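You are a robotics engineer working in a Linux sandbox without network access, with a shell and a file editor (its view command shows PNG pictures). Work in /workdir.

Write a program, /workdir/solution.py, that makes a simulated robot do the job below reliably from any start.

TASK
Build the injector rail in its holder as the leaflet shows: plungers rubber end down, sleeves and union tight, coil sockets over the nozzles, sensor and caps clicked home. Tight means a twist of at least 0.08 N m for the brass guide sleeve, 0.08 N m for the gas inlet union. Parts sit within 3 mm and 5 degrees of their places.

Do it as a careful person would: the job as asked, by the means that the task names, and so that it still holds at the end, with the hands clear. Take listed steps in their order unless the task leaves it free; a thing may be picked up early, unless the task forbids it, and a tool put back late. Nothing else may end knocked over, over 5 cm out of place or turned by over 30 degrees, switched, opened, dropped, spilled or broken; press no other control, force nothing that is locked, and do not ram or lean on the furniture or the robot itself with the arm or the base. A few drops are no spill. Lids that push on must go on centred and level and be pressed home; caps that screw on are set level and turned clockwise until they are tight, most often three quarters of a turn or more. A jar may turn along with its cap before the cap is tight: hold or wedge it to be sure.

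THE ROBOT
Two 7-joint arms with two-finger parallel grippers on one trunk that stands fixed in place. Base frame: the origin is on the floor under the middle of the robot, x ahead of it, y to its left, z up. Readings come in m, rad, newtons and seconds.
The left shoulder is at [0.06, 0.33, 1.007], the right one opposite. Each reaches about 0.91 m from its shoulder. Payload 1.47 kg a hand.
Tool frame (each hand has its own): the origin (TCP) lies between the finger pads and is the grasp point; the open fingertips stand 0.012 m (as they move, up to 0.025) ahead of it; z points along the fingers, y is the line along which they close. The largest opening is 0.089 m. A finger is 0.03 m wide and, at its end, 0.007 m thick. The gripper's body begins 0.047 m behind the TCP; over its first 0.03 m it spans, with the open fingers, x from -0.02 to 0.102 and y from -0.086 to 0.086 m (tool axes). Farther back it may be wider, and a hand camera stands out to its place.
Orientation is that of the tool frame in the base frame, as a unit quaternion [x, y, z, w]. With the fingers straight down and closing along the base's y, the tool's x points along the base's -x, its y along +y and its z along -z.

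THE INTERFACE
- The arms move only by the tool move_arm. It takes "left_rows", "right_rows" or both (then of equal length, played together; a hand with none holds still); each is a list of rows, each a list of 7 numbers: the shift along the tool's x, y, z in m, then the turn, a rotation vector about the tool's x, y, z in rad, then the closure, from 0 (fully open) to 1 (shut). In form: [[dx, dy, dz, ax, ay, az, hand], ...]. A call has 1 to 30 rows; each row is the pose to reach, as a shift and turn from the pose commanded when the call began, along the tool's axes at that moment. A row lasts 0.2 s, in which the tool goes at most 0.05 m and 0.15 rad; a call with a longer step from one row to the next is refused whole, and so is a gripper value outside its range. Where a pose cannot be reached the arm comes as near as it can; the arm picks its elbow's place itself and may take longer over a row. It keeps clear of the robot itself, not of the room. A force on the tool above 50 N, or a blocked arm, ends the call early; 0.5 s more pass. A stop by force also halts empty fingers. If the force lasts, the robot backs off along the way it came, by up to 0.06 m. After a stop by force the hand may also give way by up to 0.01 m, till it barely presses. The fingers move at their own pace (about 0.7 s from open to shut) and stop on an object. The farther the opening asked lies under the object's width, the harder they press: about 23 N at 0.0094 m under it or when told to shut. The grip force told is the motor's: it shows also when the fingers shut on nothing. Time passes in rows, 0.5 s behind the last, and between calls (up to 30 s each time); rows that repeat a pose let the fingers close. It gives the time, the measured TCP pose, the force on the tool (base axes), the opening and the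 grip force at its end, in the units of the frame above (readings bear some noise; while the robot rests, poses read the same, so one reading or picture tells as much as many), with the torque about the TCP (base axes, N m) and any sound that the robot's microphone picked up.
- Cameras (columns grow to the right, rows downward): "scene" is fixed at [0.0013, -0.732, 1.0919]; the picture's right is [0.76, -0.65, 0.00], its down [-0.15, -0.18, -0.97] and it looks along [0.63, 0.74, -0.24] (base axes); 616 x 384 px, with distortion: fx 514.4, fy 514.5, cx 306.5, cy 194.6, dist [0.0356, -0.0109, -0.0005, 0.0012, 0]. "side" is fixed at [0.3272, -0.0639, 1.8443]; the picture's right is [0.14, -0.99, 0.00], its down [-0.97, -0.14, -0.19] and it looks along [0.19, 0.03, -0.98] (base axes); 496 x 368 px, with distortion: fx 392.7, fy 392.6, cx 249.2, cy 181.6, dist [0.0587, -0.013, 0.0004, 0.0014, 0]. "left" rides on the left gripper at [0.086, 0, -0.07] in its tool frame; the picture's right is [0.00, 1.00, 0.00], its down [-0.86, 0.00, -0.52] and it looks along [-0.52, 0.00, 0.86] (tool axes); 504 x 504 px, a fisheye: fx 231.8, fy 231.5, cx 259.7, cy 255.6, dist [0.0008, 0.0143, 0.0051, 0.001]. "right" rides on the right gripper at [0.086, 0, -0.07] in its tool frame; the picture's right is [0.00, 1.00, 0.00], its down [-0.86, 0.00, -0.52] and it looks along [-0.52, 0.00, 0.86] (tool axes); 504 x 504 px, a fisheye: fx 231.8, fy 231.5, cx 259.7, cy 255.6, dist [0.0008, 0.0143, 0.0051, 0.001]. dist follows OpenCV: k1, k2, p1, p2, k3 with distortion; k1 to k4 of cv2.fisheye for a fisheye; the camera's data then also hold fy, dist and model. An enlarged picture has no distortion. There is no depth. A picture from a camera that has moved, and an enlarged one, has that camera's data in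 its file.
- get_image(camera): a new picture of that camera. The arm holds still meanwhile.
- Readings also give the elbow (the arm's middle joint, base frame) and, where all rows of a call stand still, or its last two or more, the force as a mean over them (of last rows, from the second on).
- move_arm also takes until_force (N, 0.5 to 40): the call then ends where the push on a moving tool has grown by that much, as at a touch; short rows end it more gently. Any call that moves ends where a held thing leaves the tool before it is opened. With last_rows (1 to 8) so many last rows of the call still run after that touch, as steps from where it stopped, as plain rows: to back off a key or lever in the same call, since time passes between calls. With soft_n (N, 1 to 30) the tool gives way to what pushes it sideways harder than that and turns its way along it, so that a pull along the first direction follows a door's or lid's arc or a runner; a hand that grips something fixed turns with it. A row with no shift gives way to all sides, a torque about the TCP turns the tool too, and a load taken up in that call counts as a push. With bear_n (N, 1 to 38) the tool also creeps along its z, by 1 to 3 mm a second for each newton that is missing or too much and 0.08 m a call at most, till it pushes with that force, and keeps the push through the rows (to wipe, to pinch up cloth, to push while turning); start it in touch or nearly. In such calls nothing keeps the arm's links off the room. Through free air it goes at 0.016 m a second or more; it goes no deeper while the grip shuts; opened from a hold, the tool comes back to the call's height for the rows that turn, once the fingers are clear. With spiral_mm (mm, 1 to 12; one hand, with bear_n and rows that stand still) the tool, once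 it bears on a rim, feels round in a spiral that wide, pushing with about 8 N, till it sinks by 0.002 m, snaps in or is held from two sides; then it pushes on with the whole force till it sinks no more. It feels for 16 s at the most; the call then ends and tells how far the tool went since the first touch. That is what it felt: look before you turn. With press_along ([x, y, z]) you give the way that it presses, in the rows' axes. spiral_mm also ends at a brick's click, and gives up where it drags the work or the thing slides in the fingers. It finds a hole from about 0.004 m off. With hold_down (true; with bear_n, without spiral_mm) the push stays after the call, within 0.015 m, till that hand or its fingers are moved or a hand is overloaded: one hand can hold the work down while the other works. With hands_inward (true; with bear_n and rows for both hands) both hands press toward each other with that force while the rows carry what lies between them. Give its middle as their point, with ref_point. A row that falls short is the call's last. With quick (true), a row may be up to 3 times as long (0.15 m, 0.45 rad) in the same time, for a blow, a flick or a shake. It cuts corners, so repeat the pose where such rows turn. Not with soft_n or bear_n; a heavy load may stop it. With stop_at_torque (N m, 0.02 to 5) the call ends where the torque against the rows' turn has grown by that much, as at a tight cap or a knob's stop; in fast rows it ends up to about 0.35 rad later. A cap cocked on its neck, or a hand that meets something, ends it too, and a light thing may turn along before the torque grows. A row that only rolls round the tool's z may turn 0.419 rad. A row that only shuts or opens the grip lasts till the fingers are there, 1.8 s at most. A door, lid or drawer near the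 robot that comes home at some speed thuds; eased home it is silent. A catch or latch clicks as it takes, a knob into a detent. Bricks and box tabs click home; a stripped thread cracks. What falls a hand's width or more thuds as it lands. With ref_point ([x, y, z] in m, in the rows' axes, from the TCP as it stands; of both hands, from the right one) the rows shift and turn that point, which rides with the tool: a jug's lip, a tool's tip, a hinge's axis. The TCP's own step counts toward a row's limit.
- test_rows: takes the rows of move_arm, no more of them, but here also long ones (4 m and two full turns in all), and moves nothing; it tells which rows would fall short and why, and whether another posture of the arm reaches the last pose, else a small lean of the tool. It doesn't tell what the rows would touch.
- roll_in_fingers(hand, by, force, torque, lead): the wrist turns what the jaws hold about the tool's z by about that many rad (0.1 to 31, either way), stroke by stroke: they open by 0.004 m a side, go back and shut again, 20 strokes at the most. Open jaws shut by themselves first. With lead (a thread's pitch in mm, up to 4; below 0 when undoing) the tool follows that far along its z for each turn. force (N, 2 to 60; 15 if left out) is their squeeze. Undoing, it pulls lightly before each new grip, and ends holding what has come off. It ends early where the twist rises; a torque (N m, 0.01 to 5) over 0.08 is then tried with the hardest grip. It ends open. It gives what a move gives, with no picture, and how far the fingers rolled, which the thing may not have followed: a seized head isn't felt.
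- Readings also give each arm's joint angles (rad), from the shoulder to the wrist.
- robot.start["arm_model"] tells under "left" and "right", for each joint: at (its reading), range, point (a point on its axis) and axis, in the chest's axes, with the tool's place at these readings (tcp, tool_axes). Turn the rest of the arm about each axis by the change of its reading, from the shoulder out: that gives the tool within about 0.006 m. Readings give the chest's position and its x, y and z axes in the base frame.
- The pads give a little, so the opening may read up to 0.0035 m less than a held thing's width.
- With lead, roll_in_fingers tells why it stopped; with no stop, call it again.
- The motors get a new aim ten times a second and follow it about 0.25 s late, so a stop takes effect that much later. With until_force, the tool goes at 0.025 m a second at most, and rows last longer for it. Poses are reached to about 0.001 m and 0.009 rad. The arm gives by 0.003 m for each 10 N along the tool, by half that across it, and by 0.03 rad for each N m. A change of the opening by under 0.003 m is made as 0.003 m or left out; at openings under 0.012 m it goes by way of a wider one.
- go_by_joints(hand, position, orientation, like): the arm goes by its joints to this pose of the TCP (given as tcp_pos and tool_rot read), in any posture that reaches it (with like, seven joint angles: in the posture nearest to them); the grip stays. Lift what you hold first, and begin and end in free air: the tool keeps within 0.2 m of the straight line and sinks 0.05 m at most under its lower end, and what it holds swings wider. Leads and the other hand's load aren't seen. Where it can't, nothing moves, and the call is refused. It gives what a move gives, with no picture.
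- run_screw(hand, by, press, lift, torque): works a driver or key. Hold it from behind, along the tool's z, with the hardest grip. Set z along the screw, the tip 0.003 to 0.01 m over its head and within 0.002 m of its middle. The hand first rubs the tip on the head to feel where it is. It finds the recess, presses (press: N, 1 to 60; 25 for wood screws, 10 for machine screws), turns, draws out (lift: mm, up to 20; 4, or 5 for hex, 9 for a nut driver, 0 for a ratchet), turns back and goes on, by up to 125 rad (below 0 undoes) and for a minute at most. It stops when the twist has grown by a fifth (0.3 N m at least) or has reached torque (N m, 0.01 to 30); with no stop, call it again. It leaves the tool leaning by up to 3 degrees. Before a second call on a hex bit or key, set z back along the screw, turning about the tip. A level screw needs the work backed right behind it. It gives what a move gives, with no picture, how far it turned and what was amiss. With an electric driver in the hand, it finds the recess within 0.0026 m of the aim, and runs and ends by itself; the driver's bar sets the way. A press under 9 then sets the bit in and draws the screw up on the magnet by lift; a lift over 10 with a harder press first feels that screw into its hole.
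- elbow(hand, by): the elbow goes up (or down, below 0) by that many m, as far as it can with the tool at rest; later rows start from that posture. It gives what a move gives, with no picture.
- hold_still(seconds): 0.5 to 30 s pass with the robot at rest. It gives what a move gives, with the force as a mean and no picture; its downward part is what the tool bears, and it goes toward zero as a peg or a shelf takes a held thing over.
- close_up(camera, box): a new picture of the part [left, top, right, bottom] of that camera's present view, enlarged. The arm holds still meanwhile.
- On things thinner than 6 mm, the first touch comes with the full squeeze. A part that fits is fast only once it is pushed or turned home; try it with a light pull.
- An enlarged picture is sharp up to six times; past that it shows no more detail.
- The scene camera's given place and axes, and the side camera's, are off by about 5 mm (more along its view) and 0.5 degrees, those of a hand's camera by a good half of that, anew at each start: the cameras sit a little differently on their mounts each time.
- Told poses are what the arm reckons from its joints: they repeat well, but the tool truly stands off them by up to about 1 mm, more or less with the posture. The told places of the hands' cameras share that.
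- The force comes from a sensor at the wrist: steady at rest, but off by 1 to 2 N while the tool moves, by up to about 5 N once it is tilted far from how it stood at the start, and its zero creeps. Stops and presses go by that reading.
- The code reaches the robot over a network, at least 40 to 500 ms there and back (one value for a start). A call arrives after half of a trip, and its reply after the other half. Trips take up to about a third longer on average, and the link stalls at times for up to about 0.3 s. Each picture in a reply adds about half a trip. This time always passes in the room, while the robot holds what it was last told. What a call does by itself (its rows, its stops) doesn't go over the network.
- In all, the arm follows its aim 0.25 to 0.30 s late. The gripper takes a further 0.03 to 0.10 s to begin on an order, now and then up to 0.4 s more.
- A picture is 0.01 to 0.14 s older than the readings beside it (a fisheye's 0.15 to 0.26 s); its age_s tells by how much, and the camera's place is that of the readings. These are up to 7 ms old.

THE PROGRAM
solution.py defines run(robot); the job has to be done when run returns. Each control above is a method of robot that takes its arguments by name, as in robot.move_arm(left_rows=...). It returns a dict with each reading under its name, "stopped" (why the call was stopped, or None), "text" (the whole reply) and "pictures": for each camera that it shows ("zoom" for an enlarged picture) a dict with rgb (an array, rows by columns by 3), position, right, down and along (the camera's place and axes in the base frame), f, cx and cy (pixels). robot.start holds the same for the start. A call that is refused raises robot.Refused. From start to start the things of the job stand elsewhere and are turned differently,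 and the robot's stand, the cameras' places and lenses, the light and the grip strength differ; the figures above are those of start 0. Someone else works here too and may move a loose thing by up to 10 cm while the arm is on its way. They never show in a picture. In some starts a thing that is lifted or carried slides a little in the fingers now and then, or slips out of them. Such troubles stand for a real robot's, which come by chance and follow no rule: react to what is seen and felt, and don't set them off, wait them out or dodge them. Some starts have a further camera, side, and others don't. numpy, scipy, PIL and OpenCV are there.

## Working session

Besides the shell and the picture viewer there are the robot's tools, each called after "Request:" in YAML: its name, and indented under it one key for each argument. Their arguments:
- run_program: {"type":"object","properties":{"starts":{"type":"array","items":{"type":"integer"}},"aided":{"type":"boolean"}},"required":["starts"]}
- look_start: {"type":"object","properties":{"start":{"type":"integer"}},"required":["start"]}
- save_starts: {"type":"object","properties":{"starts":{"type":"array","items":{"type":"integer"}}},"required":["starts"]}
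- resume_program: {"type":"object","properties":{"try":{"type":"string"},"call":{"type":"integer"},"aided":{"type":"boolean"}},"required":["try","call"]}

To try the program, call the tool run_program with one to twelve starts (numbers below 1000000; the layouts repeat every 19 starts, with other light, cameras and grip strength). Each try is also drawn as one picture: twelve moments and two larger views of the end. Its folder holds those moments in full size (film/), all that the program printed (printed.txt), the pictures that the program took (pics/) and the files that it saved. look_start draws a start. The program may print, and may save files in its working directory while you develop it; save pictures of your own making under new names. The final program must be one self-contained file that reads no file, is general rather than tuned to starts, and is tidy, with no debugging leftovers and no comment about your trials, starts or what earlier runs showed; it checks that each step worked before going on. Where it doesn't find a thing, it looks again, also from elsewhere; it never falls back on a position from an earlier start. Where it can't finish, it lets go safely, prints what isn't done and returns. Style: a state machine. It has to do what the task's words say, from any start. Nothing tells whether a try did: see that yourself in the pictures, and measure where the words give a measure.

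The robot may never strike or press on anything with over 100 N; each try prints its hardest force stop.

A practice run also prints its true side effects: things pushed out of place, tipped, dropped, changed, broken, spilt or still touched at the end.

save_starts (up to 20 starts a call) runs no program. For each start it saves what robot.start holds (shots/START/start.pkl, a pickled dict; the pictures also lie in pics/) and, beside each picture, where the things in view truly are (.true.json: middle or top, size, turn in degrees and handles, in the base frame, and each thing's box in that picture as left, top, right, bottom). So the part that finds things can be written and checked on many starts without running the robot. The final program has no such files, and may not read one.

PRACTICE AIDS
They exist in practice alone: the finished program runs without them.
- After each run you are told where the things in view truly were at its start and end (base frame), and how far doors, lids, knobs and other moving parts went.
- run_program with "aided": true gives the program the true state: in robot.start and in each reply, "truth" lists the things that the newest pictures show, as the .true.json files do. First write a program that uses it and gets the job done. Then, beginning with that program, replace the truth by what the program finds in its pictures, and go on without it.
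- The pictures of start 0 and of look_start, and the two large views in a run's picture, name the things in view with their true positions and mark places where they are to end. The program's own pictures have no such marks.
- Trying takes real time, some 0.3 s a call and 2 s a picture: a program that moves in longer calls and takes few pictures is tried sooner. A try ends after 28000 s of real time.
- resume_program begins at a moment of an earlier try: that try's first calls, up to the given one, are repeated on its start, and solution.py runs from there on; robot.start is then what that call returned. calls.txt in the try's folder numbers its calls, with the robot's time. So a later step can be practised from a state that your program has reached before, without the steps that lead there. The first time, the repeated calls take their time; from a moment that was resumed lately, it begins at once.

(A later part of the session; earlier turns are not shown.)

```bash
cd /workdir; cat src/i_job.py src/z_run.py; cat dev/b.sh dev/build.sh dev/harness.py dev/trace.py dev/pk.py dev/tr.sh dev/lib.py dev/mj.py
```

```text
# ---------------------------------------------------------------- the job

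TIGHTENING_TWIST, THREAD_PITCH = 0.13, 1.5
MOST_SETBACKS = 30


class State(Enum):
    SURVEY = auto()
    PLAN = auto()
    SEARCH = auto()
    APPROACH = auto()
    GRASP = auto()
    PUT_DOWN = auto()
    ALIGN = auto()
    INSERT = auto()
    FASTEN = auto()
    VERIFY = auto()
    RECOVER = auto()
    INSPECT = auto()
    FINISH = auto()
    DONE = auto()


class Job:
    """The state machine. Each state is a method of the same name, which gives the next state."""

    def __init__(self, robot):
        self.robot, self.scene, readings = robot, Scene(), dict(robot.start)
        self.hands = [Hand(robot, hand, readings, self.scene) for hand in HANDS]
        self.planner = Planner(self.scene, self.hands)
        self.state, self.hand = State.SURVEY, self.hands[0]
        self.transfer = self.last_seen = None
        self.fastened, self.setbacks, self.inspections = False, 0, 0

    def advance(self):
        try:
            self.state = getattr(self, self.state.name.lower())()
        except (Setback, self.robot.Refused) as trouble:
            print(f"{self.state.name.lower()}: {trouble}")
            self.setbacks += 1
            if isinstance(trouble, Lost):
                self.scene.things.remove(trouble.thing)
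                self.last_seen = trouble.thing.middle
            elif self.state in (State.APPROACH, State.GRASP):
                self.planner.banned.append((self.hand, self.transfer.grip.tool(self.transfer.thing)))
            elif self.state in (State.PUT_DOWN, State.ALIGN):
                self.planner.banned.append((self.hand, self.transfer.tool_at_goal))
            self.state = State.RECOVER if self.setbacks < MOST_SETBACKS else State.FINISH

    def use(self, hand):
        """Clears the bench for one hand."""
        if hand is not self.hand:
            self.hand.park()
            self.hand = hand

    # ------------------------------------------------------------ finding out what to do

    def survey(self):
        """Calibrates the cameras and finds all things on the bench."""
        scene, views = self.scene, []
        scene.things.clear()
        for hand in self.hands:
            hand.park()
        for self.hand in self.hands:
            own = self.hand.survey(-0.015 * min(self.setbacks, 4) * EX)
            self.hand.park()
            self.hand.eye.calibrate(own)
            views += own
        scene.outline_bench(views)
        scene.find_leaflet(views)
        scene.explain(views)
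        scene.search(views, (HOLDER, BLOCK, RAIL))
        scene.outline_clutter(views)
        scene.search(views, SMALL_PARTS)
        if not scene.all(HOLDER) or not scene.all(LEAFLET):
            scene.bench = None
            raise Setback("the holder or the leaflet is not to be seen")
        self.last_seen = scene.all(HOLDER)[0].middle
        return State.SEARCH

    def search(self):
        """Looks for missing parts, first where one was last seen and then ever farther from there."""
        spots = grid((0.42, 0.6, 0.78), np.arange(-0.45, 0.46, 0.18), [0.0])
        for spot in [self.last_seen * (1, 1, 0), *sorted(spots, key=lambda spot: np.linalg.norm(spot - self.last_seen))]:
            if not self.scene.missing():
                break
            self.use(min(self.hands, key=lambda hand: np.linalg.norm(spot - hand.shoulder) - 0.1 * (hand is self.hand)))
            self.hand.closure = 0.0
            views = self.hand.views_round(spot, max(kind.shape.radius for kind in self.scene.missing()) + 0.12)
            self.scene.explain(views)
            self.scene.search_seats(views)
            self.scene.search(views, self.scene.missing())
        return State.PLAN

    def plan(self):
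        """Chooses the next transfer for the first step of the leaflet that is not done."""
        seats = [seat for seat in self.scene.seats if not seat.part]
        if not seats:
            return State.INSPECT
        self.transfer = self.planner.next_transfer([seat for seat in seats if seat.kind is seats[0].kind])
        if self.transfer:
            return State.APPROACH
        if self.planner.banned:
            self.planner.banned.clear()
            return State.PLAN
        print(f"There is no way to bring a {seats[0].kind.name} to its seat.")
        return State.FINISH

    # ------------------------------------------------------------ taking a part and putting it down

    def approach(self):
        """Goes over the part and measures it and its neighbours afresh."""
        part, grip = self.transfer.thing, self.transfer.grip
        self.use(hand := grip.hand)
        planned = grip.tool(part)
        hand.closure = closure_for(grip.opening)
        hand.travel(planned.shifted(UP * STANDOFF))
        neighbours = list(self.scene.blockers(hand_shape(grip.opening), planned, 8 * MM, [part]))
        views = [hand.look_at(part, 35 * MM if neighbours else 10 * MM)]
        if not hand.measure(part, views):
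            raise Lost(part, "is not where it was")
        if any(thing.kind is HOLDER or thing in self.scene.built() for thing in neighbours):
            hand.measure_work(views)
        for thing in neighbours:
            if thing.kind is BLOCK or thing in self.scene.loose():
                hand.measure(thing, views)
        self.planner.begin(part)
        grip.opening = self.planner.opening_for(grip, part, grip.tool(part))
        return State.GRASP if grip.opening else State.PLAN

    def grasp(self):
        """Lowers the fingers round the part, shuts them and lifts it, unless it is in its seat already."""
        hand, part, grip, seat = self.hand, self.transfer.thing, self.transfer.grip, self.transfer.seat
        tool = grip.tool(part)
        hand.closure, hand.sounds = closure_for(grip.opening), ""
        hand.feel(tool.shifted(UP * 0.8 * STANDOFF), tool, force=6, step=5 * MM)
        if not hand.is_at(tool):
            raise Setback(f"something is in the way of the fingers at a {part.kind.name}")
        if not hand.measure(part, [hand.look_at(part)]):
            raise Lost(part, "has moved")
        hand.grasp(part, grip)
        if seat and seat.holds(part):
            return State.INSERT
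        hand.rise(STANDOFF)
        return State.ALIGN if seat else State.PUT_DOWN

    def put_down(self):
        """Sets the load on its spot on the bench, lets go and makes sure that it stays as it was set."""
        hand, part, goal = self.hand, self.hand.load, self.transfer.goal
        hand.travel(self.transfer.tool_at_goal.shifted(UP * 0.025))
        hand.measure_load([hand.look_at(part)])
        tool = hand.pose.turned(shortest_turn(part.pose.R @ goal.R[2], UP), part.middle)
        tool = tool.shifted(-UP * hand.lowest(tool))
        hand.feel(tool.shifted(UP * 8 * MM), tool.shifted(-UP * 3 * MM), force=4, step=3 * MM)
        if hand.lowest(hand.pose) > 3 * MM:
            raise Setback(f"something is in the way under a {part.kind.name}")
        hand.release(14 * MM)
        part.pose = part.pose.turned(shortest_turn(part.pose.R @ goal.R[2], UP), part.middle)
        part.pose = part.pose.shifted(-UP * part.bottom)
        hand.rise(STANDOFF)
        if not hand.measure(part, [hand.look_at(part)]):
            raise Lost(part, "did not stay as it was set down")
        return State.PLAN

    # ------------------------------------------------------------ fitting a part

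    def tool_over_seat(self, height):
        return self.transfer.seat.pose_for(self.hand.load, height) @ self.hand.hold.inverse()

    def views_of_seat(self):
        """Pictures of the part together with what it goes into."""
        hand, part, seat = self.hand, self.transfer.thing, self.transfer.seat
        mouth = seat.pose.p + UP * min(seat.depth, 16 * MM)
        views = [hand.eye.close_view((mouth + 2 * part.middle) / 3, part.shape.radius + 18 * MM)]
        if seat.kind is RAIL:
            views.append(hand.eye.close_view(mouth + hand.pose.R[:, 0] * 0.11, 0.045))
        return views

    def align(self):
        """Brings the load over its seat, correcting by the camera on the way down."""
        hand, seat = self.hand, self.transfer.seat
        hand.travel(self.transfer.tool_at_goal.shifted(UP * (seat.depth + HOVER)))
        for look in range(4):
            views = self.views_of_seat()
            hand.measure_load(views)
            if not hand.measure_work(views):
                raise Setback(f"the seat of the {seat.name} cannot be made out")
            aside, _, angle = seat.misses(hand.load)
            if look and aside < 1.5 * MM and angle < np.radians(1.5):
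                return State.INSERT
            tool = self.tool_over_seat(seat.depth + 5 * MM)
            hand.go(Pose((*tool.p[:2], max(tool.p[2], hand.pose.p[2])), tool.R), tool)
        raise Setback(f"the {seat.name} does not come to rest over its seat")

    def insert(self):
        """Lowers the load into its seat; where it catches on a rim, feels round for the way in."""
        hand, part, seat = self.hand, self.hand.load, self.transfer.seat
        start = self.tool_over_seat(min(seat.misses(part)[1], seat.depth + 2 * MM))
        touched = hand.feel(start, self.tool_over_seat(seat.slack - 4 * MM), force=5)
        tolerance = min(3 * MM, (seat.depth - seat.slack) / 4.5)
        for _ in range(3):
            if not touched or seat.misses(part)[1] > seat.slack + tolerance:
                hand.measure_load([hand.look_at(part)])
            if touched and seat.misses(part)[1] < seat.slack + tolerance:
                return State.FASTEN
            if touched:
                hand.spiral(8)
                tolerance = max(tolerance, 2 * MM)
            touched = hand.feel(hand.pose.shifted(-UP * max(seat.misses(part)[1] - seat.slack + 4 * MM, 4 * MM)), force=5)
        raise Setback(f"the {seat.name} does not go in")

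    def fasten(self):
        """Screws or clicks the part home, and lets go of it."""
        hand, part, seat = self.hand, self.hand.load, self.transfer.seat
        self.fastened = {"screw": self.screw_tight, "click": self.click_home, None: lambda: True}[seat.fastening]()
        hand.release(7 * MM)
        part.pose = seat.pose_for(part)
        hand.rise(part.top + 12 * MM - hand.lowest(hand.pose))
        return State.VERIFY

    def screw_tight(self):
        self.hand.load = None
        for twist in (TIGHTENING_TWIST, TIGHTENING_TWIST, 0.1):
            reply = self.hand.call("roll_in_fingers", hand=self.hand.hand, by=25.0, torque=twist, lead=THREAD_PITCH)
            if reply["stopped"]:
                return "rose" in reply["stopped"]
        return False

    def click_home(self):
        """Presses ever harder until the click is heard: first with the part held, then on its top."""
        hand, part = self.hand, self.hand.load

        def press(*forces):
            for force in forces:
                if "snap" not in hand.sounds:
                    hand.feel(hand.pose.shifted(-UP * 0.02), force=force, step=2 * MM)
            return "snap" in hand.sounds

        if press(15, 22):
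            return True
        hand.release(7 * MM)
        part.pose = self.transfer.seat.pose_for(part, self.transfer.seat.slack)
        hand.rise(part.top + 8 * MM - hand.lowest(hand.pose))
        hand.set_opening(0.0)
        hand.go(Pose((*part.middle[:2], part.top + finger_tip(0.0) + 4 * MM), hand.pose.R))
        clicked = press(15, 24, 33)
        hand.rise(8 * MM)
        return clicked

    def is_home(self, seat, part, views):
        """Measures a part in its seat and tells whether it sits as it should."""
        spins = (0, 0.35, 0.7) if seat.fastening == "screw" else (0,)
        starts = [seat.pose_for(part, height) @ Pose(R=turn(UP * spin)) for height in (0, 5 * MM) for spin in spins]
        if not self.hand.measure(part, views, IN_A_SEAT, starts, reach=4 * MM):
            seat.part = None
            raise Lost(part, "is not in its seat")
        aside, height, angle = seat.misses(part)
        return aside < 2 * MM and abs(height) < 2 * MM and angle < np.radians(1 if seat.kind is RAIL else 3.5)

    def verify(self):
        part, seat = self.transfer.thing, self.transfer.seat
        views = self.views_of_seat()
        self.hand.measure_work(views)
        if not self.is_home(seat, part, views) or not self.fastened:
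            raise Setback(f"the {seat.name} is not home")
        seat.take(part)
        return State.PLAN

    def inspect(self):
        """Looks over the finished rail; a part that does not sit as it should is fitted anew."""
        self.inspections += 1
        rail = self.scene.all(RAIL)[0]
        self.hand.closure = 0.0
        views = self.hand.views_round(rail.middle, rail.shape.radius)
        self.hand.measure_work(views)
        for seat in self.scene.seats:
            if seat.kind in (COIL, CAP, SENSOR, UNION) and not self.is_home(seat, seat.part, views):
                print(f"inspect: the {seat.name} has shifted")
                seat.part = None
        return State.PLAN if len(self.scene.built()) < len(self.scene.seats) and self.inspections < 3 else State.FINISH

    # ------------------------------------------------------------ when things go wrong, and at the end

    def recover(self):
        """Backs off; a part that is still held goes back onto the bench for a fresh grip."""
        hand = self.hand
        hand.feel(hand.pose.shifted(UP * max(0.0, 0.1 - hand.lowest(hand.pose))), force=8, step=5 * MM)
        if self.scene.bench is None:
            return State.SURVEY
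        if not hand.load:
            return State.SEARCH
        self.planner.begin(hand.load)
        swing = shortest_turn(hand.load.pose.R @ hand.load.nearest_rest.R[2], UP)
        self.transfer = next(self.planner.put_downs(hand.load, self.transfer.grip, hand.pose, swing, hand.load.middle), None)
        return State.PUT_DOWN if self.transfer else State.FINISH

    def finish(self):
        """Lets go safely, takes the hands clear and says what is not done."""
        hand = self.hand
        with suppress(Setback, self.robot.Refused):
            if hand.load:
                hand.feel(hand.pose.shifted(-UP * (hand.lowest(hand.pose) + 2 * MM)), force=4)
                hand.release(14 * MM)
                hand.rise(2 * STANDOFF)
        with suppress(Setback, self.robot.Refused):
            hand.park()
        undone = [seat.name for seat in self.scene.seats if not seat.part]
        print("Not done: " + ", ".join(undone) if undone else "The injector rail is built.")
        return State.DONE


def run(robot):
    job = Job(robot)
    while job.state is not State.DONE:
        job.advance()
#!/bin/bash
# b.sh [resume pickle] [stop expr] [most setbacks]
cd /workdir; echo "RESUME='$1'; DEV_MOST=${3:-8}
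def STOP(job): return ${2:-False}" > /tmp/opts.py; dev/build.sh /tmp/opts.py dev/trace.py
#!/bin/bash
# usage: build.sh [dev script]
cd /workdir
cat src/[a-y]_*.py > solution.py
if [ -n "$1" ]; then cat dev/pk.py dev/harness.py "$@" >> solution.py; fi
python -m py_compile solution.py && echo built $(wc -l < solution.py)
np.set_printoptions(precision=2,suppress=True,linewidth=170)
class Counting:
    def __init__(s,robot,n=0): s.robot=robot; s.n=n; s.start=robot.start; s.Refused=robot.Refused; s.log=open('calls.log','a')
    def __getattr__(s,name):
        a=getattr(s.robot,name)
        def f(**k):
            s.n+=1; r=a(**k)
            if name not in('close_up','get_image'): print(s.n,name,{q:(len(v) if q.endswith('rows') else v) for q,v in k.items()},'|',r['text'].replace('\n',' ; '),file=s.log,flush=True)
            return r
        return f
def said(r):
    t=[l for l in r['text'].split('\n') if not l.startswith(('left_','right_','chest','time'))]
    return ' '.join(t)
LOG=open('trace.txt','a'); NSHOT=[0]; JOB=[None]; LAST=[]
def log(*a): print(*a,file=LOG,flush=True)
def show(p): return '%s %s'%(p.p/MM,np.degrees(turn_vector(p.R)))
_fit=fit_edges
def fit_edges(thing,views,*a,**k):
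    r=_fit(thing,views,*a,**k); LAST.append(r); return r
def shot(views,things,name):
    for v in views[:3]:
        cv2.imwrite('%04d_%s_%s.jpg'%(JOB[0].robot.n,name,NSHOT[0]),cv2.cvtColor(draw(v,things),cv2.COLOR_RGB2BGR),[1,85]); NSHOT[0]+=1
_measure=Hand.measure
def measure(s,thing,views,*a,**k):
    LAST.clear(); old=Thing(thing.kind,thing.pose); r=_measure(s,thing,views,*a,**k); best=max(LAST,key=lambda x:x[1])
    log('    measure',thing.kind.name,'load' if thing is s.load else '','share %.2f'%best[1],'n',len(LAST),'first %.2f'%LAST[0][1],'d',(thing.middle-old.middle)@s.pose.R/MM,np.degrees(turn_vector(thing.pose.R@old.pose.R.T))@s.pose.R)
    shot(views,[best[0]],JOB[0].state.name.lower()+'_'+thing.kind.name); return r
Hand.measure=measure
_work=Hand.measure_work
def measure_work(s,views):
    LAST.clear(); H=s.scene.all(HOLDER)[0]; old=H.pose; r=_work(s,views); log('    work share %.2f'%LAST[0][1],show(old.inverse()@H.pose))
    if not r: shot(views,s.scene.built() or [H],'workfail')
    return r
Hand.measure_work=measure_work
_call=Hand.call
def call(s,control,**a):
    try: return _call(s,control,**a)
    finally:
        r=s.readings; j=JOB[0]; t=said(r).split('] ',1)[-1] if 'joints allow' in said(r) else said(r)
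        t=re.sub(r'stopped in row \d+ \(\w+ hand\): the force on the tool changed.*tool got','TOUCH',re.sub(r'\w+ joints allow.*?\]','',t))
        seat=j.transfer.seat if j.transfer else None
        if len(t.strip())>16 or 'TOUCH' in t or 'heard' in t or j.state in(State.INSERT,State.FASTEN):
            log('    ',j.robot.n,control,{k:v for k,v in a.items() if not k.endswith('rows') and k!='hand'},t[:260],'w%.1f'%(s.width/MM),s.reading('wrist_force'),show(seat.pose_for(s.load).inverse()@s.load.pose) if seat and s.load else '')
Hand.call=call
_search=Scene.search
def search(s,views,kinds):
    n=len(s.things); _search(s,views,kinds)
    if JOB[0].state is State.SEARCH: log('    found',[(t.kind.name,t.middle,round(np.degrees(t.tilt))) for t in s.things[n:]]); shot(views,s.things[n:],'search')
Scene.search=search
import re,builtins
def print(*a,**k):
    builtins.print(*a,**k)
    if 'file' not in k: builtins.print('!!',*a,file=LOG,flush=True)
def run(robot):
    t0=time.time()
    if 'arm_model' in robot.start and robot.start['time']==0 or not RESUME: job=Job(Counting(robot))
    else:
        job=undump(RESUME,Counting(robot,int(RESUME.split('ck')[-1][:-4]))); job.hands[0].readings.update(robot.start)
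    JOB[0]=job
    while job.state is not State.DONE:
        if job.state in(State.PLAN,State.SEARCH,State.ALIGN,State.INSERT,State.RECOVER): dump(job,'ck%d.pkl'%job.robot.n)
        tr=job.transfer
        log(job.state.name,'call',job.robot.n,'t %.0f real %.0f'%(job.hand.readings['time'],time.time()-t0),*([tr.thing.kind.name,tr.thing.middle,'tilt %.0f'%np.degrees(tr.thing.tilt),tr.grip.hand.hand,'jaws',tr.grip.jaws,'lean %.0f'%np.degrees(tr.grip.lean),'open %.1f'%(tr.grip.opening/MM),'->',tr.seat.name if tr.seat else tr.goal.p] if job.state is State.APPROACH else []))
        job.advance()
        if job.setbacks>DEV_MOST or STOP(job): print('dev stop'); break
    print('real %.0f s, cpu %.0f s'%(time.time()-t0,time.process_time()))
import pickle,sys,types,os,io,time
_KN={id(k):k.name for k in KINDS}; _SN={id(k.shape):k.name for k in KINDS}; _K={k.name:k for k in KINDS}
def dump(obj,path):
    m=sys.modules.get(__name__)
    if m is None or getattr(m,'Pose',None) is not Pose:
        m=types.ModuleType(__name__); m.__dict__.update(globals()); sys.modules[__name__]=m
    class P(pickle.Pickler):
        def persistent_id(s,o):
            if id(o) in _KN: return 'K'+_KN[id(o)]
            if id(o) in _SN: return 'S'+_SN[id(o)]
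            if type(o).__name__=='Counting': return 'R'
            if isinstance(o,dict) and 'rgb' in o and 'along' in o: return 'N'
            if o is UP: return 'U'
    with open(path,'wb') as f: P(f).dump(obj)
def undump(path,robot=None):
    class U(pickle.Unpickler):
        def persistent_load(s,i): return _K[i[1:]] if i[0]=='K' else _K[i[1:]].shape if i[0]=='S' else robot if i=='R' else UP if i=='U' else None
        def find_class(s,mod,name):
            if not mod.startswith(('numpy','scipy','builtins','collections','_codecs','copyreg','functools')) and name.split('.')[0] in globals():
                o=globals()[name.split('.')[0]]
                for p in name.split('.')[1:]: o=getattr(o,p)
                return o
            return super().find_class(mod,name)
    return U(open(path,'rb')).load()
def bright(rgb): return (255*(rgb/255.)**0.7).astype(np.uint8)
def draw(v,things,scale=1):
    im=cv2.resize(bright(v.rgb),None,fx=scale,fy=scale,interpolation=cv2.INTER_CUBIC)
    for t in things:
        P=t.pose.to_world(t.shape.edges_seen(t.pose.to_local(v.pose.p))[0])
        for u in (v.project(P)+0.5)*scale-0.5:
            if np.abs(u).max()<5000: cv2.circle(im,tuple(int(a) for a in np.round(u*4)),3,(255,0,255),-1,cv2.LINE_AA,2)
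    return im
#!/bin/bash
# tr.sh run from to : trace between two call numbers
awk -v a=$2 -v b=$3 '/^[A-Z_]+ call/{c=$3} c>=a && c<=b' /workdir/runs/$1*/trace.txt | cut -c1-${4:-230}
import sys,os,glob,pickle,time,json
os.environ['OMP_NUM_THREADS']='1'; os.environ['OPENBLAS_NUM_THREADS']='1'
for f in sorted(glob.glob('/workdir/src/[a-y]_*.py')): exec(compile(open(f).read(),f,'exec'))
sys.path.insert(0,'/workdir/dev'); from mont import mont
np.set_printoptions(precision=2,suppress=True,linewidth=170)
class FakeArm:
    def __init__(s,st,h): s.hand=h; s.bench=0.74; s.width=0.0888; s.st=st
    def told_pose(s): return Pose(s.st[s.hand+'_tcp_pos'],Rotation.from_quat(s.st[s.hand+'_tool_rot']).as_matrix())
def load(n,recal=False):
    st=pickle.load(open(f'/workdir/shots/{n}/start.pkl','rb')); L=pickle.load(open(f'/workdir/data/s{n}/log.pkl','rb'))
    es={h:Eye(FakeArm(st,h),st['pictures'][h]) for h in HANDS}; V=[View(p,es[p['hand']]) for p in L]
    fn=f'/workdir/data/s{n}/cal2.pkl'
    if recal or not os.path.exists(fn):
        for h in HANDS: es[h].calibrate([v for v in V if v.eye is es[h]])
        pickle.dump({h:(e.correction.p,e.correction.R,e.arm.bench,e.bench_tint) for h,e in es.items()},open(fn,'wb'))
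    for h,(p,R,b,t) in pickle.load(open(fn,'rb')).items(): es[h].correction=Pose(p,R); es[h].arm.bench=b; es[h].bench_tint=t
    for v in V: v.forget('pose','tool')
    return V
def truth(n):
    T={}
    for f in glob.glob(f'/workdir/shots/{n}/pics/*.true.json'):
        for t in json.load(open(f))['things']: T[(t['name'],*t['centre'])]=t
    return list(T.values())
exec(open('/workdir/dev/pk.py').read())
import sys,glob,cv2
sys.path.insert(0,'/workdir/dev'); from mont import mont
fs=sorted(glob.glob(sys.argv[1]+'/*.jpg')); idx=eval(sys.argv[2]) if len(sys.argv)>2 else range(len(fs))
print([fs[i].split('/')[-1] for i in idx])
mont([cv2.imread(fs[i])[...,::-1] for i in idx],int(sys.argv[3]) if len(sys.argv)>3 else 3,size=int(sys.argv[4]) if len(sys.argv)>4 else None)
```

```bash
cd /workdir; dev/tr.sh 021 299 445 330; ls runs/021_start0 | grep -v jpg | head -80; ls runs/021_start0/*workfail*
```

```text
PLAN call 299 t 897 real 489
APPROACH call 299 t 897 real 490 union [ 0.75 -0.17  0.01] tilt 97 right jaws 2 lean 10 open 27.5 -> [ 0.47 -0.02  0.01]
    measure union  share 0.59 n 1 first 0.59 d [ 0.33 -0.12  0.37] [ 0.03 -0.02 -0.17]
GRASP call 303 t 910 real 495
    measure union  share 0.64 n 1 first 0.64 d [ 0.03 -0.24  0.28] [-0.02 -0.03  0.11]
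PUT_DOWN call 307 t 917 real 499
    measure union load share 0.71 n 12 first 0.67 d [-0.91  0.49 -0.15] [ 0.09 -6.97 -0.07]
    measure union  share 0.59 n 1 first 0.59 d [1.92 0.83 1.05] [ 0.23 -0.02 -0.75]
PLAN call 313 t 928 real 507
APPROACH call 313 t 928 real 507 union [ 0.48 -0.04  0.01] tilt 97 right jaws 1 lean 55 open 27.5 -> [ 0.48 -0.04  0.  ]
    measure union  share 0.68 n 1 first 0.68 d [0.01 0.27 0.5 ] [ 0.07  0.01 -0.04]
GRASP call 316 t 937 real 511
    measure union  share 0.70 n 1 first 0.70 d [-0.36 -0.02  0.04] [ 0.05  0.01 -0.03]
PUT_DOWN call 320 t 944 real 514
     321 move_arm {} right hand out of reach, approached as far as the arm can: row 16 (row 16: joint 1 at its end (1 is at the shoulder); short by 0.002 m and 0.07 rad)  w12.9 [-0.9  0.3 -0.4] 
!! put_down: the right hand did not get to its goal: out of reach
RECOVER call 321 t 948 real 516
PUT_DOWN call 322 t 950 real 517
    measure union load share 0.74 n 1 first 0.74 d [0.49 0.29 1.39] [-0.07  0.    0.2 ]
     325 move_arm {'until_force': 4} TOUCH w12.9 [-1.  -0.2  0.6] 
    measure union  share 0.59 n 1 first 0.59 d [-0.47 -0.38  0.12] [0.31 0.03 0.37]
PLAN call 328 t 959 real 522
APPROACH call 328 t 959 real 522 union [ 0.5  -0.06  0.02] tilt 0 right jaws 0 lean 0 open 27.5 -> union
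    measure union  share 0.57 n 1 first 0.57 d [0.73 0.09 0.23] [-0.    0.01 -0.26]
GRASP call 330 t 962 real 524
    measure union  share 0.67 n 1 first 0.67 d [-0.65  0.03  0.38] [-0.    0.01 -0.38]
ALIGN call 334 t 969 real 527
    measure union load share 0.59 n 12 first 0.59 d [-0.15 -0.13  0.54] [-0.03  1.8  -0.02]
    work share 0.53 [-3.28 -0.02 -0.41] [ 0.01 -0.01  0.04]
    measure union load share 0.64 n 12 first 0.62 d [-0.14  0.02  0.36] [-0.06  0.35  0.04]
    work share 0.26 [0. 0. 0.] [ 0.  0. -0.]
!! align: the seat of the union cannot be made out
RECOVER call 338 t 974 real 532
PUT_DOWN call 339 t 979 real 534
    measure union load share 0.61 n 12 first 0.60 d [-0.25  0.17  0.04] [ 0.05  0.06 -0.  ]
     342 move_arm {'until_force': 4} TOUCH w12.9 [-1.2 -0.1  0.7] 
    measure union  share 0.56 n 1 first 0.56 d [ 0.09 -0.19  0.3 ] [ 0.01 -0.01  0.54]
PLAN call 345 t 988 real 540
APPROACH call 345 t 988 real 540 union [ 0.56 -0.06  0.02] tilt 0 right jaws 0 lean 0 open 27.5 -> union
    measure union  share 0.57 n 1 first 0.57 d [ 0.1  -0.19  0.2 ] [-0.    0.02  0.03]
GRASP call 347 t 990 real 541
    measure union  share 0.67 n 1 first 0.67 d [-0.54  0.08  0.13] [ 0.    0.02 -0.24]
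ALIGN call 351 t 997 real 544
    measure union load share 0.65 n 12 first 0.64 d [-0.04  0.25 -0.48] [-0.06 -0.3   0.08]
    work share 0.45 [0. 0. 0.] [ 0.  0. -0.]
!! align: the seat of the union cannot be made out
RECOVER call 353 t 1000 real 547
PUT_DOWN call 354 t 1004 real 549
    measure union load share 0.69 n 12 first 0.64 d [-1.35  0.15  1.3 ] [-0.06  0.65 -0.  ]
     357 move_arm {'until_force': 4} TOUCH w12.9 [-1.2  0.2  0.5] 
    measure union  share 0.59 n 1 first 0.59 d [ 1.84 -0.2   0.35] [0.01 0.01 0.12]
PLAN call 360 t 1013 real 554
APPROACH call 360 t 1013 real 554 union [ 0.56 -0.06  0.02] tilt 0 right jaws 0 lean 0 open 27.5 -> union
    measure union  share 0.60 n 1 first 0.60 d [-0.24  0.27  0.23] [0.   0.03 0.16]
GRASP call 362 t 1015 real 556
    measure union  share 0.66 n 1 first 0.66 d [-0.66 -0.06  0.13] [ 0.01  0.02 -0.27]
ALIGN call 366 t 1022 real 559
!! align: the right hand did not get to its goal: out of reach
RECOVER call 368 t 1026 real 561
PUT_DOWN call 369 t 1029 real 562
    measure union load share 0.70 n 12 first 0.66 d [ 1.65  0.43 -1.88] [ 0.04 -1.6   0.06]
     372 move_arm {'until_force': 4} TOUCH w12.9 [-0.7  0.6  0.6] 
    measure union  share 0.63 n 1 first 0.63 d [-0.01 -0.05  0.19] [0.01 0.02 0.16]
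PLAN call 375 t 1038 real 567
APPROACH call 375 t 1038 real 567 union [ 0.56 -0.06  0.02] tilt 0 right jaws 0 lean 0 open 27.5 -> union
    measure union  share 0.63 n 1 first 0.63 d [-0.34 -0.2   0.35] [0.01 0.01 0.12]
GRASP call 377 t 1040 real 569
    measure union  share 0.62 n 1 first 0.62 d [-0.63 -0.03  0.08] [ 0.01  0.03 -0.19]
ALIGN call 381 t 1047 real 571
!! align: the right hand did not get to its goal: out of reach
RECOVER call 383 t 1051 real 574
PUT_DOWN call 384 t 1054 real 575
    measure union load share 0.71 n 12 first 0.71 d [ 0.    0.64 -0.31] [ 0.02 -0.37  0.06]
     387 move_arm {'until_force': 4} TOUCH w12.9 [-1.   0.4  0.7] 
    measure union  share 0.64 n 1 first 0.64 d [0.52 0.07 0.3 ] [-0.    0.02  0.21]
PLAN call 390 t 1063 real 581
APPROACH call 390 t 1063 real 581 union [ 0.56 -0.06  0.02] tilt 0 right jaws 0 lean 0 open 27.5 -> union
    measure union  share 0.65 n 1 first 0.65 d [0.13 0.13 0.3 ] [-0.    0.01 -0.09]
GRASP call 392 t 1065 real 582
    measure union  share 0.65 n 1 first 0.65 d [-0.81 -0.03  0.12] [-0.    0.03 -0.14]
ALIGN call 396 t 1072 real 586
    measure union load share 0.71 n 12 first 0.68 d [ 1.49  0.52 -1.61] [ 0.01 -1.6   0.01]
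    work share 0.38 [0. 0. 0.] [ 0.  0. -0.]
!! align: the seat of the union cannot be made out
RECOVER call 398 t 1075 real 588
PUT_DOWN call 399 t 1078 real 590
    measure union load share 0.66 n 12 first 0.66 d [-0.38  0.41  0.45] [-0.08  0.32  0.03]
     402 move_arm {'until_force': 4} TOUCH w12.9 [-0.9  0.3  0.6] 
    measure union  share 0.64 n 1 first 0.64 d [ 0.18 -0.11  0.37] [-0.01  0.01  0.25]
PLAN call 405 t 1088 real 596
APPROACH call 405 t 1088 real 596 union [ 0.56 -0.06  0.02] tilt 0 right jaws 0 lean 0 open 27.5 -> union
    measure union  share 0.65 n 1 first 0.65 d [-0.42  0.08  0.24] [-0.    0.02 -0.27]
GRASP call 407 t 1090 real 597
    measure union  share 0.62 n 1 first 0.62 d [-0.29  0.1   0.19] [-0.02  0.02 -0.29]
ALIGN call 411 t 1096 real 601
    measure union load share 0.72 n 1 first 0.72 d [ 0.16  0.6  -0.33] [ 0.33 -0.58 -0.07]
    work share 0.48 [-1.84  2.14 -0.39] [-0.   -0.    0.05]
    measure union load share 0.71 n 12 first 0.68 d [ 1.65  0.24 -1.56] [ 0.09 -1.14 -0.01]
    work share 0.30 [0. 0. 0.] [0. 0. 0.]
!! align: the seat of the union cannot be made out
RECOVER call 415 t 1102 real 606
PUT_DOWN call 416 t 1106 real 608
    measure union load share 0.76 n 1 first 0.76 d [-0.36 -0.05  0.36] [-0.03  0.26 -0.05]
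     419 move_arm {'until_force': 4} TOUCH w12.9 [-0.8  0.8  0.7] 
    measure union  share 0.67 n 1 first 0.67 d [0.26 0.32 0.32] [-0.01  0.01 -0.15]
PLAN call 422 t 1114 real 614
APPROACH call 422 t 1114 real 614 union [ 0.56 -0.06  0.02] tilt 0 right jaws 0 lean 0 open 27.5 -> union
    measure union  share 0.69 n 1 first 0.69 d [-0.37  0.    0.31] [-0.01  0.01 -0.05]
GRASP call 424 t 1117 real 615
    measure union  share 0.70 n 1 first 0.70 d [-0.48 -0.1   0.08] [-0.01  0.02  0.01]
ALIGN call 428 t 1124 real 618
!! align: the right hand did not get to its goal: out of reach
RECOVER call 430 t 1128 real 621
PUT_DOWN call 431 t 1131 real 622
    measure union load share 0.73 n 1 first 0.73 d [ 0.45  0.48 -0.01] [-0.08 -0.3   0.08]
     434 move_arm {'until_force': 4} TOUCH w12.9 [-0.7  1.   0.6] 
    measure union  share 0.70 n 1 first 0.70 d [0.82 0.6  0.34] [-0.01  0.01 -0.23]
PLAN call 437 t 1140 real 628
APPROACH call 437 t 1140 real 628 union [ 0.56 -0.06  0.02] tilt 0 right jaws 0 lean 0 open 27.5 -> union
    measure union  share 0.67 n 1 first 0.67 d [-0.3  -0.04  0.3 ] [-0.02  0.01 -0.72]
GRASP call 439 t 1142 real 629
    measure union  share 0.74 n 1 first 0.74 d [-0.52 -0.33  0.09] [-0.01  0.02  0.09]
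ALIGN call 443 t 1149 real 633
!! align: the right hand did not get to its goal: out of reach
!! dev stop
!! real 635 s, cpu 51 s
calls.log
calls.txt
ck101.pkl
ck105.pkl
ck111.pkl
ck115.pkl
ck119.pkl
ck125.pkl
ck129.pkl
ck137.pkl
ck151.pkl
ck157.pkl
ck161.pkl
ck167.pkl
ck179.pkl
ck186.pkl
ck190.pkl
ck195.pkl
ck208.pkl
ck214.pkl
ck218.pkl
ck224.pkl
ck237.pkl
ck249.pkl
ck257.pkl
ck261.pkl
ck267.pkl
ck280.pkl
ck286.pkl
ck290.pkl
ck299.pkl
ck313.pkl
ck321.pkl
ck328.pkl
ck334.pkl
ck338.pkl
ck345.pkl
ck351.pkl
ck353.pkl
ck360.pkl
ck366.pkl
ck368.pkl
ck375.pkl
ck381.pkl
ck383.pkl
ck390.pkl
ck396.pkl
ck398.pkl
ck405.pkl
ck411.pkl
ck415.pkl
ck422.pkl
ck428.pkl
ck430.pkl
ck437.pkl
ck443.pkl
ck56.pkl
ck62.pkl
ck69.pkl
ck74.pkl
ck80.pkl
ck84.pkl
ck91.pkl
ck97.pkl
film
film.png
pics
printed.txt
solution.py
trace.txt
runs/021_start0/0338_workfail_95.jpg
runs/021_start0/0353_workfail_101.jpg
runs/021_start0/0398_workfail_115.jpg
runs/021_start0/0415_workfail_122.jpg
```

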